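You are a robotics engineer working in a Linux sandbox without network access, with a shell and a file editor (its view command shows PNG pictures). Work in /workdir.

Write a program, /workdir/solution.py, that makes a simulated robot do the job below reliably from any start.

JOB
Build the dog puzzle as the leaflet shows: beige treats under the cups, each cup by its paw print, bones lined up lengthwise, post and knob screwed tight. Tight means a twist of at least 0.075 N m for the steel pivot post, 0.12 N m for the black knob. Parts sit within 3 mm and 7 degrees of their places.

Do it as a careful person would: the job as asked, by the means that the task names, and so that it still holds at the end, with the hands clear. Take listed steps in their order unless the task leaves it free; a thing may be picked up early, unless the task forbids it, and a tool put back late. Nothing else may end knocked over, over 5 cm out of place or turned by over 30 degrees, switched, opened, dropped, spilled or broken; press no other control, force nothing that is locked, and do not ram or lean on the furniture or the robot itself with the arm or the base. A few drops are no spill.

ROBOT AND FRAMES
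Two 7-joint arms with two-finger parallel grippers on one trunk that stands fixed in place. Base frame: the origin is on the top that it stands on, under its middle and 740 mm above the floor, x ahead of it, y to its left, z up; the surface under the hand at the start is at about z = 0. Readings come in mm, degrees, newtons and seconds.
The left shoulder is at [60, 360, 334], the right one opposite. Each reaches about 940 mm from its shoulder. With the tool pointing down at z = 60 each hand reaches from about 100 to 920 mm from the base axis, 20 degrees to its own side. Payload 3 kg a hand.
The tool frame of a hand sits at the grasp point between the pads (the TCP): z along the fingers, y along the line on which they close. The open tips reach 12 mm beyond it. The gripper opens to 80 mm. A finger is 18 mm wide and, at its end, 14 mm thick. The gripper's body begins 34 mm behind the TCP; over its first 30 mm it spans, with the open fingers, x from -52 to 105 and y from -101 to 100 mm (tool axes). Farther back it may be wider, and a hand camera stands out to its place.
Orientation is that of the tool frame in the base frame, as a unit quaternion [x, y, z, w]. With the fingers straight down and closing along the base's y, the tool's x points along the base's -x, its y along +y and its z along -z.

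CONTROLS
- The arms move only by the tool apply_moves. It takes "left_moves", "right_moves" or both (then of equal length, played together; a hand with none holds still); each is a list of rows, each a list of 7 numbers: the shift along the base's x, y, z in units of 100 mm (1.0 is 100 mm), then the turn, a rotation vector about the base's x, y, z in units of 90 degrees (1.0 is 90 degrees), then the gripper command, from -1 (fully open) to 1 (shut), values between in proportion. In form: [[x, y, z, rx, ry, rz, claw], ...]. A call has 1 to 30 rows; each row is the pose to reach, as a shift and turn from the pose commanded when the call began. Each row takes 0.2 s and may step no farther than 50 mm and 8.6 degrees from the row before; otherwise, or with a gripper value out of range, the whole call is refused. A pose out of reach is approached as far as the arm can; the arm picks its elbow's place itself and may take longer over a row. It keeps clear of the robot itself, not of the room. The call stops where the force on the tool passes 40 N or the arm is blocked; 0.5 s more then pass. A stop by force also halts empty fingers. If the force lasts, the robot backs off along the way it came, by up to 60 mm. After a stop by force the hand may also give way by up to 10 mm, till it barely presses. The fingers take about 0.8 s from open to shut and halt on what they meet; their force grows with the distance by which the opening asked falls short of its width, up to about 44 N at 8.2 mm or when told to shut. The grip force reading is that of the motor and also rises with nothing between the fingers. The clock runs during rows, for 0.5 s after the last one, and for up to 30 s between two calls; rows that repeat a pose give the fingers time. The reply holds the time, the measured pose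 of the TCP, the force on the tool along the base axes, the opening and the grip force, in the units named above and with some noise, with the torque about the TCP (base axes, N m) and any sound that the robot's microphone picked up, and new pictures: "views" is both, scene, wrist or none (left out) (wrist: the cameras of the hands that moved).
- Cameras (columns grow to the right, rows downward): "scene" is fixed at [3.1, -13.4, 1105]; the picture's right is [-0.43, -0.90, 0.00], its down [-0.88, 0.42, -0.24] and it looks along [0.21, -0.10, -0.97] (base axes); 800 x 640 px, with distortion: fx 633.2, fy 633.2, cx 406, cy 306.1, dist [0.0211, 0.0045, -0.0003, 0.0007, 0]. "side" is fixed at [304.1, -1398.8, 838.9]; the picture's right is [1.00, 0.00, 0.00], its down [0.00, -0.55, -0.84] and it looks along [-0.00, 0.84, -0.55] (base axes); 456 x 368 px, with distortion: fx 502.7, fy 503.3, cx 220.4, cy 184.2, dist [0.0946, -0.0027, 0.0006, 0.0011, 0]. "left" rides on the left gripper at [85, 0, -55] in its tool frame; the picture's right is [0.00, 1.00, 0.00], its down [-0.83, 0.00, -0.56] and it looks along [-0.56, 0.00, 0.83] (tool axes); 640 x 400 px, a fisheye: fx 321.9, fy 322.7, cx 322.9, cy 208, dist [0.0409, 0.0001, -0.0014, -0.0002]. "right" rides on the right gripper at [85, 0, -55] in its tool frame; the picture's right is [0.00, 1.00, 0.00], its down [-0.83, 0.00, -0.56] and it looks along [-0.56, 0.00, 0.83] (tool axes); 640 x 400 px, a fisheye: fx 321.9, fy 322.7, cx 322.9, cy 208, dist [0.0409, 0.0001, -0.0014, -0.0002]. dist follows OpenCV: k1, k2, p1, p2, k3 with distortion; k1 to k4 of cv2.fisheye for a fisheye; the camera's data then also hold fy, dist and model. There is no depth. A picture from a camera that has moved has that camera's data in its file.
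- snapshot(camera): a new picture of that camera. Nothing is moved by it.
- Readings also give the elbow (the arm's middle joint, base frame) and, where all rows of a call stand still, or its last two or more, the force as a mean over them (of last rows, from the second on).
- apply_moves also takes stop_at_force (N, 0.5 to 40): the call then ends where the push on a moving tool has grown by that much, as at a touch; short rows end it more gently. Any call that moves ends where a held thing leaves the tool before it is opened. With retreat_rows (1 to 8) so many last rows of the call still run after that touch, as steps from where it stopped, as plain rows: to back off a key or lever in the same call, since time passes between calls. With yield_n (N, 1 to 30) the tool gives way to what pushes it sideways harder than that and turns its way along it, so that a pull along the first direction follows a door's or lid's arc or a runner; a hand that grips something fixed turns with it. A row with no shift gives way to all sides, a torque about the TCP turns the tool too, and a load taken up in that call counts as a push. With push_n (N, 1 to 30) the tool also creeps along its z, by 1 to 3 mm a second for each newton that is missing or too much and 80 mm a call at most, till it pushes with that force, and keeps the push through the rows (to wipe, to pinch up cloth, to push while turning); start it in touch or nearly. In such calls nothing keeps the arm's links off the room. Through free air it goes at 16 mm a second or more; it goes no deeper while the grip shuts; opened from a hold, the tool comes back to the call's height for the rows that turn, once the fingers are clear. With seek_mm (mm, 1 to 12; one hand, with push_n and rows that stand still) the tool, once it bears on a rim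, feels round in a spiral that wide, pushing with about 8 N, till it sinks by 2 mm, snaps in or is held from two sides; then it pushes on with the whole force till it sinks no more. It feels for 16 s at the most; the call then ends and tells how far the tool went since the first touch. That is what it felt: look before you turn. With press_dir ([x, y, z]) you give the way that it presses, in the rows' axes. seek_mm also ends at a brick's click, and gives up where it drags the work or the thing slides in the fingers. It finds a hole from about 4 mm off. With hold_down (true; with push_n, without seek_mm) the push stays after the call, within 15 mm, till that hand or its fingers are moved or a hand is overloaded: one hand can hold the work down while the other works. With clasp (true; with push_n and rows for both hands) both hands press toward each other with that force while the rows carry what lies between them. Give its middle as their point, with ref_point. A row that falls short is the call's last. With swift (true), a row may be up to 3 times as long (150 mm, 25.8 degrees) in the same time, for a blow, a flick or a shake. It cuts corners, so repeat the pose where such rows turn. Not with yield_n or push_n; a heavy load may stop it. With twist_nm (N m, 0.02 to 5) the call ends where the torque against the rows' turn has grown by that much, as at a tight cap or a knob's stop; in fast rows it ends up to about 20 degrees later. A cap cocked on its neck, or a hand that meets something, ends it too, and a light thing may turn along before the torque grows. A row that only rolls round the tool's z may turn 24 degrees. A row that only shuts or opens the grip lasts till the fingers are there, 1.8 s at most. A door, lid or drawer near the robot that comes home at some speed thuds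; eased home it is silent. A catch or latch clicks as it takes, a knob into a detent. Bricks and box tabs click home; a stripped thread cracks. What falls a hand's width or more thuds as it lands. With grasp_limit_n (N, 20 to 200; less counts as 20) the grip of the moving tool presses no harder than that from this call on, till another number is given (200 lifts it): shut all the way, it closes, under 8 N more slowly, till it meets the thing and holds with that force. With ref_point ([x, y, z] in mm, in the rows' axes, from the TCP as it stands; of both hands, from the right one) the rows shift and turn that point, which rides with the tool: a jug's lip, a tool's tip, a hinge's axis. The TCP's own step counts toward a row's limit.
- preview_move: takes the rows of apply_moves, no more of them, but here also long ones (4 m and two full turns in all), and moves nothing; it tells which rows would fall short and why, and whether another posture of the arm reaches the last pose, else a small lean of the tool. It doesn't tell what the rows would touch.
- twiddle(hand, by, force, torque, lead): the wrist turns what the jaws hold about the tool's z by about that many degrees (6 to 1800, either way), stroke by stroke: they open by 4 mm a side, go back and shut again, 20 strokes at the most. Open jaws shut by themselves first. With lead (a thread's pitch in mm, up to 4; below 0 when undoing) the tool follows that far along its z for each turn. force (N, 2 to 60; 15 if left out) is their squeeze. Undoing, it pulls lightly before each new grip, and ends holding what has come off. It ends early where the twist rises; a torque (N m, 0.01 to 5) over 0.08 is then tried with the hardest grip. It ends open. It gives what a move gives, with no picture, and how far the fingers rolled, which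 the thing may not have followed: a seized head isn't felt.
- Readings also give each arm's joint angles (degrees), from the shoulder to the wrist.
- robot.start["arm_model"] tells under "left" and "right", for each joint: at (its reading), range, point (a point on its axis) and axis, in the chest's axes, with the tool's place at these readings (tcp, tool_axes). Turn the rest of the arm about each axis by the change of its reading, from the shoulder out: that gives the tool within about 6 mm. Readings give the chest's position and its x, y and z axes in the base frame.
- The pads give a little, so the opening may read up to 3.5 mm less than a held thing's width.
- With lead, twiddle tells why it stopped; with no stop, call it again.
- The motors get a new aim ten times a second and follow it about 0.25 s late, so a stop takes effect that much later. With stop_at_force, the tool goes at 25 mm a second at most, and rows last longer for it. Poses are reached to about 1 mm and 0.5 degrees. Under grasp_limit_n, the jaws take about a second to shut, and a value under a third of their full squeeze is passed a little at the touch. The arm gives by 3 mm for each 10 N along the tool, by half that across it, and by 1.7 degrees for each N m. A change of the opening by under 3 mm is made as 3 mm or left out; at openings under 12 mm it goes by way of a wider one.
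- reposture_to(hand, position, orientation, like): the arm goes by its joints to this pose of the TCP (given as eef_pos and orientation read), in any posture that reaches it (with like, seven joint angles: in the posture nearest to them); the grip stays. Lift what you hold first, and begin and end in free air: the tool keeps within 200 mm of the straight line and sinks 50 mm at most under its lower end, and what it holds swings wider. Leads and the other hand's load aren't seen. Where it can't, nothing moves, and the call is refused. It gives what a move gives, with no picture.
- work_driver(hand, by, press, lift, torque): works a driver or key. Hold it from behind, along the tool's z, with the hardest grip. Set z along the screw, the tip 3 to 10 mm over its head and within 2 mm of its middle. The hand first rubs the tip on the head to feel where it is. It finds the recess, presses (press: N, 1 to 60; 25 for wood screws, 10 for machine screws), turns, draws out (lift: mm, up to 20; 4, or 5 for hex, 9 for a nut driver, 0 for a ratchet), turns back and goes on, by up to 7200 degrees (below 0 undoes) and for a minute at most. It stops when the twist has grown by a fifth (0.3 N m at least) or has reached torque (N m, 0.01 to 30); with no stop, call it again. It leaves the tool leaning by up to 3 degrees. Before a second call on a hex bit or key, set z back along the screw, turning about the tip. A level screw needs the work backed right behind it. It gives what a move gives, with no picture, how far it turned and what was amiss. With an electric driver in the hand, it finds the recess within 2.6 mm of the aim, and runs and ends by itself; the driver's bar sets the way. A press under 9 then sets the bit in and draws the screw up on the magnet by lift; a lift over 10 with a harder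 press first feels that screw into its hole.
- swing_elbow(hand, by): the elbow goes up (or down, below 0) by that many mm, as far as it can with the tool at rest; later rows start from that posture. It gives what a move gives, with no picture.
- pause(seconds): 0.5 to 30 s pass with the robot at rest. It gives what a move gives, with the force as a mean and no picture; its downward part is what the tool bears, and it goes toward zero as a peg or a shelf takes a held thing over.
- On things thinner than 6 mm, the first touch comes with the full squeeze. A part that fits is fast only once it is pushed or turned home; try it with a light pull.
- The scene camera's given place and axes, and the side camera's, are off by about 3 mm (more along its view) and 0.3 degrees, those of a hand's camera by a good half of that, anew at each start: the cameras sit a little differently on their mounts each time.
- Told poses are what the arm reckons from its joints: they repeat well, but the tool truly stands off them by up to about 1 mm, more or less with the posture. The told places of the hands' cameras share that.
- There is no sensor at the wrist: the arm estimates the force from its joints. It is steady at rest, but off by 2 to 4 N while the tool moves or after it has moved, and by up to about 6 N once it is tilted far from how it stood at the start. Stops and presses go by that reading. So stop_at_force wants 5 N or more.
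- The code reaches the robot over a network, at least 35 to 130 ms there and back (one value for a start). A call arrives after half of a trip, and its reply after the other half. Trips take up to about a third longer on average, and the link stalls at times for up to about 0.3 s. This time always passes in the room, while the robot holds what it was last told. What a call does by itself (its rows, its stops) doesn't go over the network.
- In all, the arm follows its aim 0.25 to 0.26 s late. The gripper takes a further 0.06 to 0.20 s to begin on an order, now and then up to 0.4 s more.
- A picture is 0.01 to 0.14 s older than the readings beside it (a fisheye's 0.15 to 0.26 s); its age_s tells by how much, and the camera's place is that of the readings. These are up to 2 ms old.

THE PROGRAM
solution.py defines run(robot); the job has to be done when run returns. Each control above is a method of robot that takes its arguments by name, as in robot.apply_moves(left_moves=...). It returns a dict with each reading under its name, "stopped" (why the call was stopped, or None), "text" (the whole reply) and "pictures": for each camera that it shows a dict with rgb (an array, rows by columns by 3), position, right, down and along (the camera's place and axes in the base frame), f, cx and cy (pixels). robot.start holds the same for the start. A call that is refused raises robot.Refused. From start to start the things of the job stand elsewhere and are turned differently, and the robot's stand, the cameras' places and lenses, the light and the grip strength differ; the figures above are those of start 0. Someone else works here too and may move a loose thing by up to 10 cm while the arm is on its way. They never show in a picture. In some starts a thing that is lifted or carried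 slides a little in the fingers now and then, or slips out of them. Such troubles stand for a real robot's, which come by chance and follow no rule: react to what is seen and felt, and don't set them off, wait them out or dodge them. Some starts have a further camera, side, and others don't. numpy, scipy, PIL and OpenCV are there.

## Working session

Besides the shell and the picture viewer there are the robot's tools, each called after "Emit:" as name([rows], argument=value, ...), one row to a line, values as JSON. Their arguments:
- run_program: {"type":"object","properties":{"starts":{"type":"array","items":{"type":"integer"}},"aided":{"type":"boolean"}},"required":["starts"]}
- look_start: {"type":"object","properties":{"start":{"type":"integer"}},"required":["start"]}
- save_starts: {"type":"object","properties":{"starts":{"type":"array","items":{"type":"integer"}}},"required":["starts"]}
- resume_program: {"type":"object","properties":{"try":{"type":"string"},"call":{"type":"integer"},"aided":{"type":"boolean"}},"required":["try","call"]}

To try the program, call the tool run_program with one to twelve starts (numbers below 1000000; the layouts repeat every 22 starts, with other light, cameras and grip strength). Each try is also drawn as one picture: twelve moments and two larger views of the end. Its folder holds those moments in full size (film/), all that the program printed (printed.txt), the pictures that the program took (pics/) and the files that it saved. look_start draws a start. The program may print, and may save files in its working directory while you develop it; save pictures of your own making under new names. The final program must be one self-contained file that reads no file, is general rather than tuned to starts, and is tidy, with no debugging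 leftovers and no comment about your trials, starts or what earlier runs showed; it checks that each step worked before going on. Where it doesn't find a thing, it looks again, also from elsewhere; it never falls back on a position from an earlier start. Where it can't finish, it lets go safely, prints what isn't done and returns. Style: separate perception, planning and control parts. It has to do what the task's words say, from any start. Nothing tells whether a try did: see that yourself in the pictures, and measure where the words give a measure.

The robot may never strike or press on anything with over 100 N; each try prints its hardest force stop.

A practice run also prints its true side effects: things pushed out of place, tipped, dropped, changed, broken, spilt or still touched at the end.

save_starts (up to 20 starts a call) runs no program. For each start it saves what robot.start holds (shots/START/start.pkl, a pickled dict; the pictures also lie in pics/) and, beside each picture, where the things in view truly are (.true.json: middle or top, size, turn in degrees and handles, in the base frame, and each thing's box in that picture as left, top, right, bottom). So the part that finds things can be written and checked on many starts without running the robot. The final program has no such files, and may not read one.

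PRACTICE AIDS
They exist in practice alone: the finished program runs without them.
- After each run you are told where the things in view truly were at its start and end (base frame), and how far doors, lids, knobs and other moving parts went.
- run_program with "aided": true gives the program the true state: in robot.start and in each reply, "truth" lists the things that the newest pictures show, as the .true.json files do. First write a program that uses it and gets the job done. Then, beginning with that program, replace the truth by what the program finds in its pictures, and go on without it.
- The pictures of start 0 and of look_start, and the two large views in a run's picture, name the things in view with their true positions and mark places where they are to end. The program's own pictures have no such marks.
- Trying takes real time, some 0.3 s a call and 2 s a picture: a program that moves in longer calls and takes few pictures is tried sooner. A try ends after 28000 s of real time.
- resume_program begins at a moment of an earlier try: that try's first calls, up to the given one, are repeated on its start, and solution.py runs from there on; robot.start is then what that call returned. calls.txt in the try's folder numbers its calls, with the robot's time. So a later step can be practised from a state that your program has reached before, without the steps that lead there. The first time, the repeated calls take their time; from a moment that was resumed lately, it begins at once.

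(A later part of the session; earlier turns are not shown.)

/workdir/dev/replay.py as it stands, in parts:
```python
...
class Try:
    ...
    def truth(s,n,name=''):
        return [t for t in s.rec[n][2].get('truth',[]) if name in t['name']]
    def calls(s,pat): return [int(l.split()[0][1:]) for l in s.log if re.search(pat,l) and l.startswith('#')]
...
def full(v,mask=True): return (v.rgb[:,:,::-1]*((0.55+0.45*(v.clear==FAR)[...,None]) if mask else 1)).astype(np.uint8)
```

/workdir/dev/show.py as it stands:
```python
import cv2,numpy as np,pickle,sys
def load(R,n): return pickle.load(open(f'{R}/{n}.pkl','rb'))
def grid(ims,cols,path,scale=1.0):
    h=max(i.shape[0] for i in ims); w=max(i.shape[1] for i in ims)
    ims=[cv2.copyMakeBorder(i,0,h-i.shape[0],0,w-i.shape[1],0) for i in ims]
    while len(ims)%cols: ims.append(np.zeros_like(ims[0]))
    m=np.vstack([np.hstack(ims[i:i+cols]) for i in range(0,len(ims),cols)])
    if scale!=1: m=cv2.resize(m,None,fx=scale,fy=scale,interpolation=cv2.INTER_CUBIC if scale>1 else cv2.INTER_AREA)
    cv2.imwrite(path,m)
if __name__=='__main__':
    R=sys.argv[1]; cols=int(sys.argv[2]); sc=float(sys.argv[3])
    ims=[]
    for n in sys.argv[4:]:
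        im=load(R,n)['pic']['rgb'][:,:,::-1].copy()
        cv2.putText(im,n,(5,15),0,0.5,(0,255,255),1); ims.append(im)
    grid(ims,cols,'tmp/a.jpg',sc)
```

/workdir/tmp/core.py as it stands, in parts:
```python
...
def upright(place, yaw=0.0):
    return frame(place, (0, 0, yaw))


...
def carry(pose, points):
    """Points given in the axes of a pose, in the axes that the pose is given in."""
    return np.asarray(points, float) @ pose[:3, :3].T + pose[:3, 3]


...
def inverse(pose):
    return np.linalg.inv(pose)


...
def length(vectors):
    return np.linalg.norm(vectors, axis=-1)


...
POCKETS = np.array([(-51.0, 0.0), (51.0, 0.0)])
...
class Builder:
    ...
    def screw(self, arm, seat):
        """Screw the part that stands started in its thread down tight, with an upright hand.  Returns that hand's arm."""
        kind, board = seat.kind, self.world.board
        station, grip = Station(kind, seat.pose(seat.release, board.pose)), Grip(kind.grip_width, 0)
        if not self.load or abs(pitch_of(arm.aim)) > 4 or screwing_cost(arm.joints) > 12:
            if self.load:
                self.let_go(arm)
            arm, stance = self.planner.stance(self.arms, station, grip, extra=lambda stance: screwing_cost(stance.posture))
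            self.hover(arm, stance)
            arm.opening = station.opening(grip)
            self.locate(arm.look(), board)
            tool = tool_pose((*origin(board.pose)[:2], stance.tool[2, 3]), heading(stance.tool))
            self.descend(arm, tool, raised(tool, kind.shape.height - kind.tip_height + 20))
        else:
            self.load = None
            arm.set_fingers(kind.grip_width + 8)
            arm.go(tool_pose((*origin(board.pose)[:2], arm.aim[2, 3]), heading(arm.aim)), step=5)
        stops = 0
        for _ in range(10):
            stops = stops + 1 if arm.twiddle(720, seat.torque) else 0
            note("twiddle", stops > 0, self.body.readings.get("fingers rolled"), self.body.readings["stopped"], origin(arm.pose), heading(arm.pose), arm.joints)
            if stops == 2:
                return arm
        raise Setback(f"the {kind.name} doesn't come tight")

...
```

```bash
cd /workdir && python3 dev/bias.py 029 030; python3 dev/acc.py 029 030
```

```text
be 60 mean [-2.98  0.03 -0.05 -0.5  -0.11 -0.19] sd [15.46  1.01  0.75  1.8   0.7   0.88]
[[-38.5 -38.3 -38.  -30.9 -24.2 -24.  -23.9 -23.9 -23.8 -23.6 -16.4 -16.2 -16.2 -15.6 -15.5 -15.4  -7.5  -7.4  -7.3  -7.1  -0.1  -0.1  -0.1   0.1   0.1   0.1   0.1   0.2   0.3   0.3   0.3
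    0.3   0.4   0.4   0.4   0.6   0.7   0.7   0.7   0.8   0.8   0.9   0.9   1.    1.    1.3   7.6   7.9   8.3   8.5   8.7   8.9  12.3  12.4  23.8  23.9  24.2  25.   25.4  25.4]
 [ -0.    0.8  -1.    1.    1.    0.7  -0.9   0.8  -1.4   0.5   1.9   0.4  -0.2   1.9  -0.4  -1.1   0.5  -0.4   0.1   0.5   0.4  -0.6  -1.7  -1.    0.6   1.6   0.4  -0.8   0.1  -0.   -1.2
    0.3  -1.2  -1.4   0.5  -1.2  -0.1  -2.    0.9  -0.1  -1.2   1.4   1.1  -1.3  -0.3  -0.1  -1.3   1.1   0.3  -0.1   0.6   0.5  -0.8   0.6   0.1   0.9  -1.1   0.6   3.4  -0.6]
 [  1.4   0.7   0.6  -0.6  -0.6   0.7   0.5  -0.2   0.2   0.9  -0.1   0.6   1.1  -0.   -0.6  -1.7   0.2  -0.5  -0.5  -0.4  -1.1   0.2   0.4   0.8  -0.7  -0.7  -0.4  -0.5  -0.7   0.5   0.8
   -1.6  -1.1   0.7  -1.2  -0.2  -0.3  -0.7   0.5   0.7   0.3  -0.6   0.3   0.1   0.9   0.8   0.5  -0.3  -0.   -1.2  -1.6  -0.9  -0.1   0.   -1.    0.4  -0.3   0.9   1.2   0.7]
 [  0.8   0.3  -1.    0.3  -0.1  -0.8  -0.6   0.8  -2.3  -0.1   1.2   0.9  -0.8  -0.3  -0.9  -1.1   0.3  -0.9  -0.5  -0.9   0.6  -0.9  -2.1  -0.7  -0.2   0.7   1.2  -0.2  -0.2   0.7  -1.4
    1.1  -0.4  -2.1  -0.3  -2.1  -0.8  -1.1   0.5  -0.6  -0.2   2.1  -0.6  -0.8   0.5   0.1   0.2   0.3   0.5   0.4   0.7   1.2  -5.7  -7.9   1.4   3.1  -1.1   0.5  -4.7  -5.5]
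 [  0.8   0.5   0.3   0.3  -0.8   1.1   0.7   0.4  -0.3   0.9  -0.2   0.8   0.8  -1.   -0.9  -1.4  -0.2  -0.5   0.2  -0.6  -1.1  -0.2   0.5  -0.   -0.9  -0.3   0.5  -0.5  -0.3   0.5   0.3
   -1.6  -1.4   0.4  -1.   -0.3  -0.4  -1.1  -0.2   0.8  -0.3  -0.5   0.1  -0.2   0.7   0.1  -0.3   0.2  -0.6  -1.2  -0.5  -0.6  -0.4  -0.1  -0.7   0.2  -0.2   1.1   1.    1.2]
 [ -0.6  -0.5  -0.   -0.6   0.6  -0.9   0.7  -0.   -1.    0.9  -0.4   0.7   1.1  -0.3  -0.7  -1.7  -0.1  -0.4  -0.2  -0.5   0.9  -0.1  -1.    0.9   0.3   1.5   0.2  -1.    0.6  -0.3  -0.5
    1.6  -1.5   0.5  -0.7  -1.2   0.2  -1.6  -0.   -0.7   0.5  -1.5  -1.1  -0.    0.2   0.6  -0.5  -0.6   0.   -1.1   1.5   0.9  -0.7  -0.1   0.6  -0.8  -0.6   0.7  -3.2  -0.4]]
br 60 mean [-3.75 -0.25 -0.03 -0.26 -0.12  0.31] sd [12.01  0.75  0.75  0.7   0.63  0.69]
[[-45.3 -45.2 -31.4 -31.  -24.2 -24.  -16.  -15.9 -15.6 -15.6 -15.4  -7.4  -7.4  -7.3  -0.2  -0.1  -0.    0.1   0.1   0.1   0.1   0.1   0.2   0.2   0.2   0.3   0.3   0.3   0.3   0.3   0.3
    0.3   0.4   0.4   0.4   0.4   0.4   0.4   0.5   0.5   0.5   0.5   0.5   0.5   0.5   0.6   0.6   0.6   0.6   0.7   0.9   0.9   1.    1.    1.    1.2   8.8  16.   16.6  17.1]
 [ -0.1   1.6  -0.9  -0.9   0.2  -0.9  -0.7  -0.7   0.1   0.    0.3   1.    1.2  -1.   -1.   -0.9  -0.6  -1.9   0.7  -0.3   1.2  -0.6  -0.7  -0.5  -0.2   1.4  -0.5  -0.    0.1  -0.8  -1.2
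   -0.9   0.9  -1.    0.2  -0.5  -0.1  -1.   -1.   -1.1   0.2   1.3  -0.1   0.4   0.2  -1.   -0.5  -1.   -1.    0.9   0.3  -1.5  -0.2  -0.5   0.5   0.1  -0.5  -0.4  -0.6  -0.4]
 [ -0.8   0.3   0.5   0.5   0.7  -0.5   0.4   0.7   1.    0.   -1.3  -0.8  -2.3  -0.3  -1.8  -0.1  -0.9  -0.2  -0.6   0.1   0.3  -1.9   0.7  -0.4  -1.1   0.4  -0.6  -0.1  -0.3  -0.2   0.1
   -0.4  -0.4   0.1   0.2   0.8   0.6   0.1  -0.    0.   -0.1   0.2   0.2   1.4  -0.5   0.9   0.6  -0.   -0.1   0.5  -0.4   1.2   0.6   0.9  -0.8  -0.2   1.7  -0.1   0.8  -0.7]
 [ -0.4   0.3  -0.5  -1.4   0.2  -0.6  -0.8  -0.6  -0.3  -0.1  -0.3   0.3   1.2  -0.4   1.1  -0.4   1.6  -0.4  -0.3   0.5   0.4  -0.8   0.7  -0.7   0.   -1.3  -0.3   0.4  -0.2  -0.4   0.2
   -0.9   0.3  -0.8  -0.4  -0.8  -0.3  -0.4  -0.3  -0.8  -0.6  -0.5  -1.4  -1.3   0.7  -0.2  -0.6  -1.3  -1.2   0.2   1.2  -1.2  -0.2  -0.7   0.1  -0.    0.2   1.2  -1.2  -1. ]
 [ -0.5   0.2   0.5   0.7   0.9  -0.5  -0.1   0.1  -0.3  -0.2  -1.1  -0.7  -2.7  -0.3  -1.1   0.1  -0.4  -0.8  -1.4  -0.3   0.2  -0.2   0.2  -0.2  -1.7   0.1  -0.3   0.   -0.1   0.3   0.
   -0.6  -0.9  -0.3  -0.    0.3   0.3  -0.    0.2  -0.3   0.3   0.9  -0.3   0.3  -0.3   0.5   0.5   0.    0.3   0.7  -0.5   0.3   0.5   0.2  -0.1  -0.5   0.7  -0.2   0.6  -0.7]
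 [  0.8  -1.1   0.    0.   -0.3   1.    0.8   1.    0.6   0.    0.8  -0.1   0.1   0.9  -1.    0.8   1.    1.8   0.8   0.2  -1.2  -0.4   0.5   0.6  -0.   -1.3   0.7  -0.    0.2   0.8   1.
    0.8   1.    0.9  -0.1   0.   -0.2   0.8   0.9   1.   -0.2  -1.    0.2  -1.   -0.1   1.    0.8   0.8   0.9   1.   -0.2   1.8  -0.   -0.    0.   -0.    0.   -0.2   0.8  -0. ]]
cu 60 mean [-6.83 -0.32 -0.02 -0.43 -0.16 -0.11] sd [15.53  0.67  0.72  0.91  0.67  0.49]
029_start12 bei 1.4 0.0 1.0 1.0 | cup 2.0 0.0 0.0 1.0 | bro 1.0 2.0 1.0 0.0 | bon 1.0 0.0 0.0
029_start19 bei 0.8 1.2 1.2 0.3 | cup 0.8 1.5 1.2 0.8 | bro 1.0 0.5 0.5 0.5 | bon 0.0 1.0 0.0
029_start4 bei 1.3 2.3 1.6 0.5 | cup 2.3 1.3 0.6 0.5 | bro 0.8 1.6 0.2 1.1 | bon 1.0 1.0 1.0
029_start9 bei 2.6 1.0 0.3 2.0 | cup 1.2 1.6 0.3 0.5 | bro 0.8 0.7 1.0 0.8 | bon 0.0 0.0 1.4
030_start111 bei 0.3 0.5 0.5 0.7 | cup 1.2 1.5 1.2 0.3 | bro 1.9 1.9 0.6 2.4 | bon 1.4 1.0 0.0
030_start116 bei 1.8 0.9 1.0 0.6 | cup 0.6 0.9 1.0 1.3 | bro 1.2 2.6 0.3 0.3 | bon 0.0 0.0 0.0
030_start117 bei 0.4 0.3 1.4 1.1 | cup 0.6 0.3 0.3 0.4 | bro 0.4 0.7 0.7 1.0 | bon 1.0 1.0 1.0
030_start121 bei 1.3 1.1 2.0 1.3 | cup 1.2 1.1 0.3 0.7 | bro 0.1 2.1 1.3 1.3 | bon 0.0 1.0 1.0
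030_start123 bei 0.6 0.8 0.8 1.1 | cup 0.6 1.8 0.8 0.6 | bro 0.6 2.0 1.7 2.0 | bon 0.0 1.0 0.0
030_start124 bei 0.7 0.4 1.1 3.6 | cup 0.5 1.1 1.6 0.8 | bro 1.0 2.9 0.7 1.0 | bon 1.4 1.4 1.0
030_start125 bei 2.2 2.0 1.0 1.0 | cup 2.0 2.2 1.0 0.0 | bro 1.0 1.0 2.0 2.6 | bon 1.0 1.4/-4 1.0
030_start126 bei 0.5 2.7 0.6 0.5 | cup 0.5 0.6 1.0 0.5 | bro 2.9 0.8 0.8 1.2 | bon 1.0 1.0 0.0
030_start127 bei 1.0 1.2 0.5 0.7 | cup 0.7 1.5 1.5 1.0 | bro 1.8 2.2 1.0 1.0 | bon 1.0 1.0 1.0
030_start128 bei 0.6 1.2 1.1 0.6 | cup 0.7 0.3 1.3 0.8 | bro 2.0 2.0 1.1 1.0 | bon 0.0 0.0 1.0
030_start130 bei 0.4 0.5 1.9 1.4 | cup 0.4 1.4 1.9 0.4 | bro 1.1 1.2 2.1 0.2 | bon 1.0 0.0 0.0
030_start131 bei  | cup  | bro  | bon 
```

```bash
cd /workdir && python3 - <<'EOF'
import sys; sys.path.insert(0,'dev')
from replay import *
T=Try('030_start126')
ns=[n for n,r in enumerate(T.rec) if isinstance(r[2],dict) and r[2].get('truth')]
for t in T.truth(ns[-1]): print({k:v for k,v in t.items() if k!='box'})
for n in ns:
    br=[t for t in T.truth(n,'brown') if t['centre'][2]>50 and t['centre'][2]<60]
    o=T.truth(n,'orange'); b=T.truth(n,'board')
    if br and o and b: print(n,b[0]['centre'],b[0]['yaw'],o[0]['centre'],o[0]['yaw'],[t['centre'] for t in br])
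EOF
ls runs/030_start126; tail -5 runs/030_start126/printed.txt
```

```text
{'name': 'puzzle board', 'centre': [263.0, -210.0, 15.0], 'size': [324.0, 164.0, 30.0], 'yaw': 73.0, 'tilt': 0, 'foot_top_z': [0.0, 30.0]}
{'name': 'beige dog treat', 'centre': [185.0, -316.0, 22.0], 'size': [25.0, 25.0, 15.0], 'yaw': 112.0, 'tilt': 0, 'foot_top_z': [14.0, 29.0]}
{'name': 'red hiding cup', 'centre': [268.0, -339.0, 49.0], 'size': [50.0, 50.0, 51.0], 'yaw': 85.0, 'tilt': 0, 'foot_top_z': [23.0, 74.0]}
{'name': 'beige dog treat', 'centre': [258.0, -81.0, 22.0], 'size': [25.0, 25.0, 15.0], 'yaw': 97.0, 'tilt': 0, 'foot_top_z': [14.0, 29.0]}
{'name': 'blue hiding cup', 'centre': [187.0, -315.0, 49.0], 'size': [50.0, 50.0, 51.0], 'yaw': 179.0, 'tilt': 0, 'foot_top_z': [23.0, 74.0]}
{'name': 'beige dog treat', 'centre': [268.0, -339.0, 22.0], 'size': [25.0, 25.0, 15.0], 'yaw': 111.0, 'tilt': 0, 'foot_top_z': [14.0, 29.0]}
{'name': 'yellow hiding cup', 'centre': [338.0, -105.0, 49.0], 'size': [50.0, 50.0, 51.0], 'yaw': 118.0, 'tilt': 0, 'foot_top_z': [23.0, 74.0]}
{'name': 'beige dog treat', 'centre': [339.0, -105.0, 22.0], 'size': [25.0, 25.0, 15.0], 'yaw': -62.0, 'tilt': 0, 'foot_top_z': [14.0, 29.0]}
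{'name': 'green hiding cup', 'centre': [259.0, -81.0, 49.0], 'size': [50.0, 50.0, 51.0], 'yaw': 63.0, 'tilt': 0, 'foot_top_z': [23.0, 74.0]}
{'name': 'orange treat bone', 'centre': [264.0, -210.0, 56.0], 'size': [148.0, 52.0, 21.0], 'yaw': 73.0, 'tilt': 0, 'foot_top_z': [45.0, 66.0]}
{'name': 'brown dog treat', 'centre': [250.0, -256.0, 56.0], 'size': [25.0, 25.0, 15.0], 'yaw': -114.0, 'tilt': 0, 'foot_top_z': [49.0, 64.0]}
{'name': 'brown dog treat', 'centre': [279.0, -162.0, 57.0], 'size': [25.0, 25.0, 15.0], 'yaw': -174.0, 'tilt': 0, 'foot_top_z': [49.0, 64.0]}
{'name': 'teal treat bone', 'centre': [264.0, -210.0, 77.0], 'size': [148.0, 52.0, 21.0], 'yaw': 73.0, 'tilt': 0, 'foot_top_z': [66.0, 87.0]}
{'name': 'brown dog treat', 'centre': [249.0, -258.0, 77.0], 'size': [25.0, 25.0, 15.0], 'yaw': -148.0, 'tilt': 0, 'foot_top_z': [70.0, 85.0]}
{'name': 'brown dog treat', 'centre': [278.0, -162.0, 78.0], 'size': [25.0, 25.0, 15.0], 'yaw': 89.0, 'tilt': 0, 'foot_top_z': [70.0, 85.0]}
{'name': 'white cover bone', 'centre': [263.0, -210.0, 95.0], 'size': [148.0, 52.0, 15.0], 'yaw': 73.0, 'tilt': 0, 'foot_top_z': [87.0, 102.0]}
247 [263.0, -210.0, 15.0] 73.0 [264.0, -210.0, 56.0] 73.0 [[250.0, -258.0, 56.0]]
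248 [263.0, -210.0, 15.0] 73.0 [264.0, -210.0, 56.0] 73.0 [[250.0, -258.0, 56.0]]
249 [263.0, -210.0, 15.0] 73.0 [264.0, -210.0, 56.0] 73.0 [[250.0, -258.0, 56.0]]
250 [263.0, -210.0, 15.0] 73.0 [264.0, -210.0, 56.0] 73.0 [[250.0, -258.0, 56.0]]
251 [263.0, -210.0, 15.0] 73.0 [264.0, -210.0, 56.0] 73.0 [[250.0, -258.0, 56.0]]
252 [263.0, -210.0, 15.0] 73.0 [264.0, -210.0, 56.0] 73.0 [[250.0, -258.0, 56.0]]
253 [263.0, -210.0, 15.0] 73.0 [264.0, -210.0, 56.0] 73.0 [[250.0, -258.0, 56.0]]
254 [263.0, -210.0, 15.0] 73.0 [264.0, -210.0, 56.0] 73.0 [[250.0, -258.0, 56.0]]
255 [263.0, -210.0, 15.0] 73.0 [264.0, -210.0, 56.0] 73.0 [[250.0, -258.0, 56.0]]
256 [263.0, -210.0, 15.0] 73.0 [264.0, -210.0, 56.0] 73.0 [[250.0, -258.0, 56.0]]
257 [263.0, -210.0, 15.0] 73.0 [264.0, -210.0, 56.0] 73.0 [[250.0, -258.0, 56.0]]
258 [263.0, -210.0, 15.0] 73.0 [264.0, -210.0, 56.0] 73.0 [[250.0, -258.0, 56.0]]
259 [263.0, -210.0, 15.0] 73.0 [264.0, -210.0, 56.0] 73.0 [[250.0, -258.0, 56.0]]
260 [263.0, -210.0, 15.0] 73.0 [264.0, -210.0, 56.0] 73.0 [[250.0, -258.0, 56.0]]
261 [263.0, -210.0, 15.0] 73.0 [264.0, -210.0, 56.0] 73.0 [[250.0, -258.0, 56.0]]
262 [263.0, -210.0, 15.0] 73.0 [264.0, -210.0, 56.0] 73.0 [[250.0, -258.0, 56.0]]
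263 [263.0, -210.0, 15.0] 73.0 [264.0, -210.0, 56.0] 73.0 [[250.0, -258.0, 57.0], [279.0, -161.0, 57.0]]
264 [263.0, -210.0, 15.0] 73.0 [264.0, -210.0, 56.0] 73.0 [[250.0, -258.0, 57.0], [279.0, -161.0, 57.0]]
265 [263.0, -210.0, 15.0] 73.0 [264.0, -210.0, 56.0] 73.0 [[250.0, -258.0, 57.0], [279.0, -161.0, 57.0]]
266 [263.0, -210.0, 15.0] 73.0 [264.0, -210.0, 56.0] 73.0 [[250.0, -258.0, 57.0], [279.0, -161.0, 57.0]]
267 [263.0, -210.0, 15.0] 73.0 [264.0, -210.0, 56.0] 73.0 [[250.0, -258.0, 57.0], [279.0, -161.0, 57.0]]
268 [263.0, -210.0, 15.0] 73.0 [264.0, -210.0, 56.0] 73.0 [[250.0, -258.0, 57.0], [279.0, -161.0, 57.0]]
269 [263.0, -210.0, 15.0] 73.0 [264.0, -210.0, 56.0] 73.0 [[250.0, -258.0, 57.0], [279.0, -161.0, 57.0]]
270 [263.0, -210.0, 15.0] 73.0 [264.0, -210.0, 56.0] 73.0 [[250.0, -258.0, 57.0], [279.0, -161.0, 57.0]]
271 [263.0, -210.0, 15.0] 73.0 [264.0, -210.0, 56.0] 73.0 [[250.0, -258.0, 57.0], [279.0, -161.0, 57.0]]
272 [263.0, -210.0, 15.0] 73.0 [264.0, -210.0, 56.0] 73.0 [[250.0, -258.0, 57.0], [279.0, -161.0, 57.0]]
273 [263.0, -210.0, 15.0] 73.0 [264.0, -210.0, 56.0] 73.0 [[250.0, -258.0, 57.0], [279.0, -161.0, 57.0]]
274 [263.0, -210.0, 15.0] 73.0 [264.0, -210.0, 56.0] 73.0 [[250.0, -258.0, 57.0], [279.0, -161.0, 57.0]]
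275 [263.0, -210.0, 15.0] 73.0 [264.0, -210.0, 56.0] 73.0 [[250.0, -258.0, 57.0], [279.0, -161.0, 57.0]]
276 [263.0, -210.0, 15.0] 73.0 [264.0, -210.0, 56.0] 73.0 [[250.0, -258.0, 57.0], [279.0, -161.0, 57.0]]
277 [263.0, -210.0, 15.0] 73.0 [264.0, -210.0, 56.0] 73.0 [[250.0, -258.0, 57.0], [279.0, -161.0, 57.0]]
278 [263.0, -210.0, 15.0] 73.0 [264.0, -210.0, 56.0] 73.0 [[250.0, -258.0, 57.0], [279.0, -161.0, 57.0]]
279 [263.0, -210.0, 15.0] 73.0 [264.0, -210.0, 56.0] 73.0 [[250.0, -258.0, 57.0], [279.0, -161.0, 57.0]]
280 [263.0, -210.0, 15.0] 73.0 [264.0, -210.0, 56.0] 73.0 [[250.0, -258.0, 57.0], [279.0, -161.0, 57.0]]
281 [263.0, -210.0, 15.0] 73.0 [264.0, -210.0, 56.0] 73.0 [[250.0, -258.0, 57.0], [279.0, -161.0, 57.0]]
282 [263.0, -210.0, 15.0] 73.0 [264.0, -209.0, 56.0] 73.0 [[250.0, -256.0, 57.0], [279.0, -162.0, 57.0]]
283 [263.0, -210.0, 15.0] 73.0 [264.0, -209.0, 56.0] 73.0 [[250.0, -256.0, 57.0], [279.0, -162.0, 57.0]]
284 [263.0, -210.0, 15.0] 73.0 [264.0, -209.0, 56.0] 73.0 [[250.0, -256.0, 57.0], [279.0, -162.0, 57.0]]
285 [263.0, -210.0, 15.0] 73.0 [264.0, -209.0, 56.0] 73.0 [[250.0, -256.0, 57.0], [279.0, -162.0, 57.0]]
286 [263.0, -210.0, 15.0] 73.0 [264.0, -209.0, 56.0] 73.0 [[250.0, -256.0, 57.0], [279.0, -162.0, 57.0]]
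287 [263.0, -210.0, 15.0] 73.0 [264.0, -209.0, 56.0] 73.0 [[250.0, -256.0, 57.0], [279.0, -162.0, 57.0]]
288 [263.0, -210.0, 15.0] 73.0 [264.0, -209.0, 56.0] 73.0 [[250.0, -256.0, 57.0], [279.0, -162.0, 57.0]]
289 [263.0, -210.0, 15.0] 73.0 [264.0, -209.0, 56.0] 73.0 [[250.0, -256.0, 57.0], [279.0, -162.0, 57.0]]
290 [263.0, -210.0, 15.0] 73.0 [264.0, -209.0, 56.0] 73.0 [[250.0, -256.0, 57.0], [279.0, -162.0, 57.0]]
291 [263.0, -210.0, 15.0] 73.0 [264.0, -209.0, 56.0] 73.0 [[250.0, -256.0, 57.0], [279.0, -162.0, 57.0]]
292 [263.0, -210.0, 15.0] 73.0 [264.0, -209.0, 56.0] 73.0 [[250.0, -256.0, 57.0], [279.0, -162.0, 57.0]]
293 [263.0, -210.0, 15.0] 73.0 [264.0, -209.0, 56.0] 73.0 [[250.0, -256.0, 57.0], [279.0, -162.0, 57.0]]
294 [263.0, -210.0, 15.0] 73.0 [264.0, -209.0, 56.0] 73.0 [[250.0, -256.0, 57.0], [279.0, -162.0, 57.0]]
295 [263.0, -210.0, 15.0] 73.0 [264.0, -209.0, 56.0] 73.0 [[250.0, -256.0, 57.0], [279.0, -162.0, 57.0]]
296 [263.0, -210.0, 15.0] 73.0 [264.0, -209.0, 56.0] 73.0 [[250.0, -256.0, 57.0], [279.0, -162.0, 57.0]]
297 [263.0, -210.0, 15.0] 73.0 [264.0, -209.0, 56.0] 73.0 [[250.0, -256.0, 57.0], [279.0, -162.0, 57.0]]
298 [263.0, -210.0, 15.0] 73.0 [264.0, -209.0, 56.0] 73.0 [[250.0, -256.0, 57.0], [279.0, -162.0, 57.0]]
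299 [263.0, -210.0, 15.0] 73.0 [264.0, -209.0, 56.0] 73.0 [[250.0, -256.0, 56.0], [279.0, -162.0, 57.0]]
300 [263.0, -210.0, 15.0] 73.0 [264.0, -209.0, 56.0] 73.0 [[250.0, -256.0, 56.0], [279.0, -162.0, 57.0]]
301 [263.0, -210.0, 15.0] 73.0 [264.0, -209.0, 56.0] 73.0 [[250.0, -256.0, 56.0], [279.0, -162.0, 57.0]]
302 [263.0, -210.0, 15.0] 73.0 [264.0, -209.0, 56.0] 73.0 [[250.0, -256.0, 56.0], [279.0, -162.0, 57.0]]
303 [263.0, -210.0, 15.0] 73.0 [264.0, -209.0, 56.0] 73.0 [[250.0, -256.0, 56.0], [279.0, -162.0, 57.0]]
304 [263.0, -210.0, 15.0] 73.0 [264.0, -209.0, 56.0] 73.0 [[250.0, -256.0, 56.0], [279.0, -162.0, 57.0]]
305 [263.0, -210.0, 15.0] 73.0 [264.0, -209.0, 56.0] 73.0 [[250.0, -256.0, 56.0], [279.0, -162.0, 57.0]]
306 [263.0, -210.0, 15.0] 73.0 [264.0, -209.0, 56.0] 73.0 [[250.0, -256.0, 56.0], [279.0, -162.0, 57.0]]
307 [263.0, -210.0, 15.0] 73.0 [264.0, -209.0, 56.0] 73.0 [[250.0, -256.0, 56.0], [279.0, -162.0, 57.0]]
308 [263.0, -210.0, 15.0] 73.0 [264.0, -209.0, 56.0] 73.0 [[250.0, -256.0, 56.0], [279.0, -162.0, 57.0]]
309 [263.0, -210.0, 15.0] 73.0 [264.0, -209.0, 56.0] 73.0 [[250.0, -256.0, 56.0], [279.0, -162.0, 57.0]]
310 [263.0, -210.0, 15.0] 73.0 [264.0, -209.0, 56.0] 73.0 [[250.0, -256.0, 56.0], [279.0, -162.0, 57.0]]
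311 [263.0, -210.0, 15.0] 73.0 [264.0, -209.0, 56.0] 73.0 [[250.0, -256.0, 56.0], [279.0, -162.0, 57.0]]
312 [263.0, -210.0, 15.0] 73.0 [264.0, -209.0, 56.0] 73.0 [[250.0, -256.0, 56.0], [279.0, -162.0, 57.0]]
313 [263.0, -210.0, 15.0] 73.0 [264.0, -209.0, 56.0] 73.0 [[250.0, -256.0, 56.0], [279.0, -162.0, 57.0]]
314 [263.0, -210.0, 15.0] 73.0 [264.0, -209.0, 56.0] 73.0 [[250.0, -256.0, 56.0], [279.0, -162.0, 57.0]]
315 [263.0, -210.0, 15.0] 73.0 [264.0, -209.0, 56.0] 73.0 [[250.0, -256.0, 57.0], [279.0, -162.0, 57.0]]
316 [263.0, -210.0, 15.0] 73.0 [264.0, -209.0, 56.0] 73.0 [[250.0, -256.0, 57.0], [279.0, -162.0, 57.0]]
317 [263.0, -210.0, 15.0] 73.0 [264.0, -209.0, 56.0] 73.0 [[250.0, -256.0, 57.0], [279.0, -162.0, 57.0]]
318 [263.0, -210.0, 15.0] 73.0 [264.0, -209.0, 56.0] 73.0 [[250.0, -256.0, 57.0], [279.0, -162.0, 57.0]]
319 [263.0, -210.0, 15.0] 73.0 [264.0, -209.0, 56.0] 73.0 [[250.0, -256.0, 57.0], [279.0, -162.0, 57.0]]
320 [263.0, -210.0, 15.0] 73.0 [264.0, -209.0, 56.0] 73.0 [[250.0, -256.0, 57.0], [279.0, -162.0, 57.0]]
321 [263.0, -210.0, 15.0] 73.0 [264.0, -209.0, 56.0] 73.0 [[250.0, -256.0, 57.0], [279.0, -162.0, 57.0]]
322 [263.0, -210.0, 15.0] 73.0 [264.0, -209.0, 56.0] 73.0 [[250.0, -256.0, 57.0], [279.0, -162.0, 57.0]]
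323 [263.0, -210.0, 15.0] 73.0 [264.0, -209.0, 56.0] 73.0 [[250.0, -256.0, 57.0], [279.0, -162.0, 57.0]]
324 [263.0, -210.0, 15.0] 73.0 [264.0, -209.0, 56.0] 73.0 [[250.0, -256.0, 57.0], [279.0, -162.0, 57.0]]
325 [263.0, -210.0, 15.0] 73.0 [264.0, -209.0, 56.0] 73.0 [[250.0, -256.0, 57.0], [279.0, -162.0, 57.0]]
326 [263.0, -210.0, 15.0] 73.0 [264.0, -209.0, 56.0] 73.0 [[250.0, -256.0, 57.0], [279.0, -162.0, 57.0]]
327 [263.0, -210.0, 15.0] 73.0 [264.0, -209.0, 56.0] 73.0 [[250.0, -256.0, 57.0], [279.0, -162.0, 57.0]]
328 [263.0, -210.0, 15.0] 73.0 [264.0, -209.0, 56.0] 73.0 [[250.0, -256.0, 57.0], [279.0, -162.0, 57.0]]
329 [263.0, -210.0, 15.0] 73.0 [264.0, -209.0, 56.0] 73.0 [[250.0, -256.0, 57.0], [279.0, -162.0, 57.0]]
330 [263.0, -210.0, 15.0] 73.0 [264.0, -209.0, 56.0] 73.0 [[250.0, -256.0, 57.0], [279.0, -162.0, 57.0]]
331 [263.0, -210.0, 15.0] 73.0 [264.0, -210.0, 56.0] 73.0 [[250.0, -256.0, 56.0], [279.0, -162.0, 57.0]]
332 [263.0, -210.0, 15.0] 73.0 [264.0, -209.0, 56.0] 73.0 [[250.0, -256.0, 56.0], [279.0, -162.0, 57.0]]
333 [263.0, -210.0, 15.0] 73.0 [264.0, -209.0, 56.0] 73.0 [[250.0, -256.0, 56.0], [279.0, -162.0, 57.0]]
334 [263.0, -210.0, 15.0] 73.0 [264.0, -209.0, 56.0] 73.0 [[250.0, -256.0, 56.0], [279.0, -162.0, 57.0]]
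335 [263.0, -210.0, 15.0] 73.0 [264.0, -209.0, 56.0] 73.0 [[250.0, -256.0, 56.0], [279.0, -162.0, 57.0]]
336 [263.0, -210.0, 15.0] 73.0 [264.0, -209.0, 56.0] 73.0 [[250.0, -256.0, 56.0], [279.0, -162.0, 57.0]]
337 [263.0, -210.0, 15.0] 73.0 [264.0, -209.0, 56.0] 73.0 [[250.0, -256.0, 56.0], [279.0, -162.0, 57.0]]
338 [263.0, -210.0, 15.0] 73.0 [264.0, -209.0, 56.0] 73.0 [[250.0, -256.0, 56.0], [279.0, -162.0, 57.0]]
339 [263.0, -210.0, 15.0] 73.0 [264.0, -209.0, 56.0] 73.0 [[250.0, -256.0, 56.0], [279.0, -162.0, 57.0]]
340 [263.0, -210.0, 15.0] 73.0 [264.0, -209.0, 56.0] 73.0 [[250.0, -256.0, 56.0], [279.0, -162.0, 57.0]]
341 [263.0, -210.0, 15.0] 73.0 [264.0, -209.0, 56.0] 73.0 [[250.0, -256.0, 56.0], [279.0, -162.0, 57.0]]
342 [263.0, -210.0, 15.0] 73.0 [264.0, -209.0, 56.0] 73.0 [[250.0, -256.0, 56.0], [279.0, -162.0, 57.0]]
343 [263.0, -210.0, 15.0] 73.0 [264.0, -209.0, 56.0] 73.0 [[250.0, -256.0, 56.0], [279.0, -162.0, 57.0]]
344 [263.0, -210.0, 15.0] 73.0 [264.0, -209.0, 56.0] 73.0 [[250.0, -256.0, 56.0], [279.0, -162.0, 57.0]]
345 [263.0, -210.0, 15.0] 73.0 [264.0, -209.0, 56.0] 73.0 [[250.0, -256.0, 56.0], [279.0, -162.0, 57.0]]
346 [263.0, -210.0, 15.0] 73.0 [264.0, -209.0, 56.0] 73.0 [[250.0, -256.0, 56.0], [279.0, -162.0, 57.0]]
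347 [263.0, -210.0, 15.0] 73.0 [264.0, -209.0, 56.0] 73.0 [[250.0, -256.0, 56.0], [279.0, -162.0, 57.0]]
348 [263.0, -210.0, 15.0] 73.0 [264.0, -209.0, 56.0] 73.0 [[250.0, -256.0, 56.0], [279.0, -162.0, 57.0]]
349 [263.0, -210.0, 15.0] 73.0 [264.0, -210.0, 56.0] 73.0 [[250.0, -256.0, 57.0], [279.0, -162.0, 56.0]]
350 [263.0, -210.0, 15.0] 73.0 [264.0, -210.0, 56.0] 73.0 [[250.0, -256.0, 57.0], [279.0, -162.0, 56.0]]
351 [263.0, -210.0, 15.0] 73.0 [264.0, -210.0, 56.0] 73.0 [[250.0, -256.0, 56.0], [279.0, -162.0, 57.0]]
352 [263.0, -210.0, 15.0] 73.0 [264.0, -210.0, 56.0] 73.0 [[250.0, -256.0, 56.0], [279.0, -162.0, 57.0]]
353 [263.0, -210.0, 15.0] 73.0 [264.0, -210.0, 56.0] 73.0 [[250.0, -256.0, 56.0], [279.0, -162.0, 57.0]]
354 [263.0, -210.0, 15.0] 73.0 [264.0, -210.0, 56.0] 73.0 [[250.0, -256.0, 56.0], [279.0, -162.0, 57.0]]
355 [263.0, -210.0, 15.0] 73.0 [264.0, -210.0, 56.0] 73.0 [[250.0, -256.0, 56.0], [279.0, -162.0, 57.0]]
356 [263.0, -210.0, 15.0] 73.0 [264.0, -210.0, 56.0] 73.0 [[250.0, -256.0, 56.0], [279.0, -162.0, 57.0]]
357 [263.0, -210.0, 15.0] 73.0 [264.0, -210.0, 56.0] 73.0 [[250.0, -256.0, 56.0], [279.0, -162.0, 57.0]]
358 [263.0, -210.0, 15.0] 73.0 [264.0, -210.0, 56.0] 73.0 [[250.0, -256.0, 56.0], [279.0, -162.0, 57.0]]
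359 [263.0, -210.0, 15.0] 73.0 [264.0, -210.0, 56.0] 73.0 [[250.0, -256.0, 56.0], [279.0, -162.0, 57.0]]
360 [263.0, -210.0, 15.0] 73.0 [264.0, -210.0, 56.0] 73.0 [[250.0, -256.0, 56.0], [279.0, -162.0, 57.0]]
361 [263.0, -210.0, 15.0] 73.0 [264.0, -210.0, 56.0] 73.0 [[250.0, -256.0, 56.0], [279.0, -162.0, 57.0]]
362 [263.0, -210.0, 15.0] 73.0 [264.0, -210.0, 56.0] 73.0 [[250.0, -256.0, 56.0], [279.0, -162.0, 57.0]]
363 [263.0, -210.0, 15.0] 73.0 [264.0, -210.0, 56.0] 73.0 [[250.0, -256.0, 56.0], [279.0, -162.0, 57.0]]
364 [263.0, -210.0, 15.0] 73.0 [264.0, -210.0, 56.0] 73.0 [[250.0, -256.0, 56.0], [279.0, -162.0, 57.0]]
365 [263.0, -210.0, 15.0] 73.0 [264.0, -210.0, 56.0] 73.0 [[250.0, -256.0, 56.0], [279.0, -162.0, 57.0]]
366 [263.0, -210.0, 15.0] 73.0 [264.0, -210.0, 56.0] 73.0 [[250.0, -256.0, 56.0], [279.0, -162.0, 57.0]]
367 [263.0, -210.0, 15.0] 73.0 [264.0, -210.0, 56.0] 73.0 [[250.0, -256.0, 56.0], [279.0, -162.0, 57.0]]
368 [263.0, -210.0, 15.0] 73.0 [264.0, -210.0, 56.0] 73.0 [[250.0, -256.0, 56.0], [279.0, -162.0, 57.0]]
369 [263.0, -210.0, 15.0] 73.0 [264.0, -210.0, 56.0] 73.0 [[250.0, -256.0, 56.0], [279.0, -162.0, 57.0]]
370 [263.0, -210.0, 15.0] 73.0 [264.0, -210.0, 56.0] 73.0 [[250.0, -256.0, 56.0], [279.0, -162.0, 57.0]]
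371 [263.0, -210.0, 15.0] 73.0 [264.0, -210.0, 56.0] 73.0 [[250.0, -256.0, 56.0], [279.0, -162.0, 57.0]]
372 [263.0, -210.0, 15.0] 73.0 [264.0, -210.0, 56.0] 73.0 [[250.0, -256.0, 56.0], [279.0, -162.0, 57.0]]
373 [263.0, -210.0, 15.0] 73.0 [264.0, -210.0, 56.0] 73.0 [[250.0, -256.0, 56.0], [279.0, -162.0, 57.0]]
374 [263.0, -210.0, 15.0] 73.0 [264.0, -210.0, 56.0] 73.0 [[250.0, -256.0, 56.0], [279.0, -162.0, 57.0]]
375 [263.0, -210.0, 15.0] 73.0 [264.0, -210.0, 56.0] 73.0 [[250.0, -256.0, 56.0], [279.0, -162.0, 57.0]]
376 [263.0, -210.0, 15.0] 73.0 [264.0, -210.0, 56.0] 73.0 [[250.0, -256.0, 56.0], [279.0, -162.0, 57.0]]
377 [263.0, -210.0, 15.0] 73.0 [264.0, -210.0, 56.0] 73.0 [[250.0, -256.0, 56.0], [279.0, -162.0, 57.0]]
378 [263.0, -210.0, 15.0] 73.0 [264.0, -210.0, 56.0] 73.0 [[250.0, -256.0, 56.0], [279.0, -162.0, 57.0]]
379 [263.0, -210.0, 15.0] 73.0 [264.0, -210.0, 56.0] 73.0 [[250.0, -256.0, 56.0], [279.0, -162.0, 57.0]]
380 [263.0, -210.0, 15.0] 73.0 [264.0, -210.0, 56.0] 73.0 [[250.0, -256.0, 56.0], [279.0, -162.0, 57.0]]
381 [263.0, -210.0, 15.0] 73.0 [264.0, -210.0, 56.0] 73.0 [[250.0, -256.0, 56.0], [279.0, -162.0, 57.0]]
382 [263.0, -210.0, 15.0] 73.0 [264.0, -210.0, 56.0] 73.0 [[250.0, -256.0, 56.0], [279.0, -162.0, 57.0]]
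383 [263.0, -210.0, 15.0] 73.0 [264.0, -210.0, 56.0] 73.0 [[250.0, -256.0, 56.0], [279.0, -162.0, 57.0]]
384 [263.0, -210.0, 15.0] 73.0 [264.0, -210.0, 56.0] 73.0 [[250.0, -256.0, 56.0], [279.0, -162.0, 57.0]]
385 [263.0, -210.0, 15.0] 73.0 [264.0, -210.0, 56.0] 73.0 [[250.0, -256.0, 56.0], [279.0, -162.0, 57.0]]
calls.txt
check.pkl
film
film.png
log.txt
pics
printed.txt
rec.pkl
solution.py
the green cup isn't between the fingers
```

```bash
cd /workdir && cat > dev/jolt.py <<'EOF'
import sys; sys.path.insert(0,'dev')
from replay import *
for R in sys.argv[1:]:
  for d in sorted(glob.glob(f'runs/{R}*')):
    T=Try(os.path.basename(d)); st={int(l.split()[3]):int(l.split()[0][1:]) for l in T.log if ' STEP ' in l}
    if 18 not in st: continue
    def loc(n,bn,lo,hi):
        while not(isinstance(T.rec[n][2],dict) and T.truth(n,bn)): n-=1
        o=T.truth(n,bn)[0]; P=inverse(upright(o['centre'],o['yaw']))
        A=sorted([carry(P,t['centre'])[:2] for t in T.truth(n,'brown') if lo<t['centre'][2]<hi],key=lambda p:p[0])
        return np.array(A)-POCKETS if len(A)==2 else np.full((2,2),np.nan)
    e=len(T.rec)-1
    a,b,c=loc(st[13],'orange',50,60),loc(st[14],'orange',50,60),loc(e,'orange',50,60)
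    f,g,h=loc(st[16],'teal',70,85),loc(st[17],'teal',70,85),loc(e,'teal',70,85)
    r=lambda A:' '.join(f'{x:.1f}' for x in length(A))
    print(os.path.basename(d).ljust(13),'orange',r(a),'| teal drop',r(b-a),'| later',r(c-b),'| end',r(c),'   teal',r(f),'| white',r(g-f),'| later',r(h-g),'| end',r(h))
EOF
python3 dev/jolt.py 029 030
```

```text
029_start12   orange 1.0 1.0 | teal drop 0.0 1.0 | later 0.0 0.0 | end 1.0 2.0    teal 1.0 0.0 | white 0.0 0.0 | later 0.0 0.0 | end 1.0 0.0
029_start19   orange 1.0 1.2 | teal drop 0.0 1.0 | later 0.0 0.0 | end 1.0 0.5    teal 0.5 0.5 | white 1.0 1.0 | later 1.0 1.0 | end 0.5 0.5
029_start4    orange 1.8 1.0 | teal drop 0.0 0.0 | later 1.0 1.0 | end 0.8 1.6    teal 1.6 0.8 | white 0.0 0.0 | later 1.0 1.0 | end 1.1 0.2
029_start9    orange 0.7 0.8 | teal drop 0.0 0.0 | later 0.0 0.0 | end 0.7 0.8    teal 0.8 1.0 | white 0.0 0.0 | later 0.0 0.0 | end 0.8 1.0
030_start111  orange 0.9 1.9 | teal drop 1.0 0.0 | later 0.0 0.0 | end 1.9 1.9    teal 1.9 0.6 | white 0.0 0.0 | later 1.0 0.0 | end 2.4 0.6
030_start116  orange 0.3 2.0 | teal drop 2.0 0.0 | later 0.9 0.9 | end 2.6 1.2    teal 0.3 0.3 | white 0.0 0.0 | later 0.0 0.0 | end 0.3 0.3
030_start117  orange 1.4 1.4 | teal drop 0.0 1.0 | later 1.0 0.0 | end 0.7 0.4    teal 1.0 0.7 | white 1.0 0.0 | later 1.0 0.0 | end 1.0 0.7
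030_start121  orange 0.1 0.9 | teal drop 0.0 1.4 | later 0.0 0.0 | end 0.1 2.1    teal 1.3 1.0 | white 0.0 0.0 | later 0.0 1.0 | end 1.3 1.3
030_start123  orange 1.0 1.0 | teal drop 0.0 0.0 | later 1.0 1.0 | end 2.0 0.6    teal 1.1 1.3 | white 0.0 0.0 | later 1.0 1.0 | end 2.0 1.7
030_start124  orange 1.0 0.3 | teal drop 2.0 1.4 | later 0.0 1.0 | end 2.9 1.0    teal 1.0 0.7 | white 0.0 0.0 | later 0.0 0.0 | end 1.0 0.7
030_start125  orange 1.0 1.4 | teal drop 0.0 0.0 | later 0.0 1.0 | end 1.0 1.0    teal 1.0 2.6 | white 0.0 0.0 | later 1.0 0.0 | end 2.0 2.6
030_start126  orange 1.2 0.2 | teal drop 1.0 2.0 | later 1.0 1.0 | end 2.9 0.8    teal 0.8 0.9 | white 1.0 0.0 | later 1.0 1.0 | end 0.8 1.2
030_start127  orange 0.8 0.8 | teal drop 1.0 1.0 | later 1.0 1.0 | end 2.2 1.8    teal 0.9 1.0 | white 0.0 0.0 | later 1.0 0.0 | end 1.0 1.0
030_start128  orange 1.1 1.0 | teal drop 2.2 0.0 | later 1.4 1.4 | end 2.0 2.0    teal 1.0 0.4 | white 1.0 1.0 | later 0.0 1.4 | end 1.1 1.0
030_start130  orange 1.3 0.2 | teal drop 1.0 1.0 | later 1.4 1.0 | end 1.1 1.2    teal 2.8 1.1 | white 0.0 0.0 | later 1.0 0.9 | end 2.1 0.2
```

```bash
cd /workdir && for d in runs/029* runs/030*; do echo -n "$(basename $d): "; grep twiddle $d/log.txt | awk '{printf "%s:%s ", substr($4,1,1), $5}'; echo; done; python3 - <<'EOF'
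import sys; sys.path.insert(0,'dev')
from replay import *
T=Try('030_start130')
for n in T.calls('twiddle')[:4]: print(n, T.rec[n][2]['stopped'], '|', T.rec[n][2]['fingers rolled'], T.rec[n][2]['text'][-330:].replace('\n',' / '))
print([l[:150] for l in T.log if re.match(r'#\d+ t\d+ (STEP 1[45]|held|base|lower|rest)',l) and T.calls('STEP 14')[0]<=int(l.split()[0][1:])<=T.calls('STEP 16')[0]])
EOF
```

```text
029_start12: F:720.00 T:341.00 T:159.00 F:720.00 F:720.00 T:675.00 T:9.00 
029_start19: F:720.00 T:345.00 T:2.00 F:720.00 F:720.00 T:672.00 T:2.00 
029_start4: F:720.00 T:347.00 T:2.00 F:720.00 F:720.00 F:720.00 T:22.00 T:2.00 
029_start9: F:720.00 T:344.00 T:1.00 F:720.00 F:720.00 T:677.00 T:2.00 
030_start111: F:720.00 T:335.00 T:155.00 F:720.00 F:720.00 T:672.00 T:2.00 
030_start116: F:720.00 T:355.00 T:2.00 F:720.00 F:720.00 T:673.00 T:2.00 
030_start117: F:720.00 T:356.00 T:2.00 F:720.00 F:720.00 T:693.00 T:1.00 
030_start121: F:720.00 T:355.00 T:2.00 F:720.00 F:720.00 T:672.00 T:2.00 
030_start123: F:720.00 T:352.00 T:2.00 F:720.00 F:720.00 T:672.00 T:2.00 
030_start124: F:720.00 T:355.00 T:2.00 F:720.00 F:720.00 F:720.00 T:2.00 T:2.00 
030_start125: F:720.00 T:349.00 T:157.00 F:720.00 F:720.00 T:672.00 T:8.00 
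030_start126: F:720.00 T:340.00 T:2.00 F:720.00 F:720.00 T:710.00 T:2.00 
030_start127: F:720.00 T:350.00 T:2.00 F:720.00 F:720.00 T:672.00 T:2.00 
030_start128: F:720.00 T:354.00 T:18.00 F:720.00 F:720.00 F:720.00 T:12.00 T:2.00 
030_start130: F:720.00 T:346.00 T:2.00 F:720.00 F:720.00 T:672.00 T:2.00 
030_start131: 
169 None | 720.0 8, -0.85, -0.28] / right_torque: [0.05, -0.31, -0.22] / right_gripper_width: 32.0 / right_finger_force: 0.2 / right_joint angles: [4.9, -33.2, 0.1, 110.8, 0.0, 102.4, 5.1] / right_elbow: [-42.9, -369.1, 643.9] / chest position: [0.3, 0.1, 334.1] / chest axes: [[1.0, 0.0, 0.0], [0.0, 1.0, 0.0], [0.0, 0.0, 1.0]] / fingers rolled: 720.0 / strokes: 5
170 the twist at the wrist rose to the torque asked for | 346.0 pper_width: 32.0 / right_finger_force: 0.0 / right_joint angles: [4.9, -33.2, 0.1, 110.8, 0.0, 102.4, 5.1] / right_elbow: [-42.9, -369.1, 643.9] / chest position: [0.3, 0.1, 334.1] / chest axes: [[1.0, 0.0, 0.0], [0.0, 1.0, 0.0], [0.0, 0.0, 1.0]] / fingers rolled: 346.0 / strokes: 5 / stopped: the twist at the wrist rose to the torque asked for
171 the twist at the wrist rose to the torque asked for | 2.0 ripper_width: 32.0 / right_finger_force: 0.1 / right_joint angles: [4.9, -33.2, 0.1, 110.8, 0.0, 102.4, 5.1] / right_elbow: [-42.9, -369.1, 643.9] / chest position: [0.3, 0.1, 334.1] / chest axes: [[1.0, 0.0, 0.0], [0.0, 1.0, 0.0], [0.0, 0.0, 1.0]] / fingers rolled: 2.0 / strokes: 2 / stopped: the twist at the wrist rose to the torque asked for
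356 None | 720.0 1, 1.08, -0.78] / right_torque: [-0.11, -0.06, -0.22] / right_gripper_width: 33.3 / right_finger_force: 0.0 / right_joint angles: [4.5, -33.3, 0.3, 111.0, 0.1, 102.1, 4.6] / right_elbow: [-44.1, -368.1, 643.1] / chest position: [0.3, 0.1, 334.1] / chest axes: [[1.0, 0.0, 0.0], [0.0, 1.0, 0.0], [0.0, 0.0, 1.0]] / fingers rolled: 720.0 / strokes: 6
['#276 t604 base board [0.2 -0.1 -0.1] -0.04 1.00 0.55', '#276 t604 rest teal bone [-0.2 -0.6 -0.9] 0.50 0.80 1.00', '#276 t604 STEP 14 brown treat', '#285 t621 held [0.6 0.4 0.0] [-0.0 -0.0 -0.0] 0.71 0.61 20.60', '#285 t621 base teal bone [-0.4 -0.3 -0.4] -0.10 0.86 0.51', '#288 t626 lower False -0.02 [0.3 -0.0 -0.0] [1.0 0.3 -0.5]', '#291 t630 base teal bone [-0.2 -0.7 -1.3] -0.08 0.88 0.83', '#291 t630 rest brown treat [-1.9 2.1 0.1] 0.00 0.71 1.00', '#291 t630 STEP 15 brown treat', '#300 t646 held [0.6 -0.1 -1.1] [0.0 0.2 0.0] 0.72 0.60 20.90', '#300 t646 base teal bone [-0.3 -0.1 -0.4] 0.01 0.90 0.62', '#303 t650 lower False -0.71 [0.5 0.2 -0.7] [0.5 -1.0 -1.1]', '#306 t654 base teal bone [-0.2 0.3 -0.8] 0.55 0.84 0.62', '#306 t654 rest brown treat [-0.6 -0.4 -0.4] 0.00 0.70 1.00']
```

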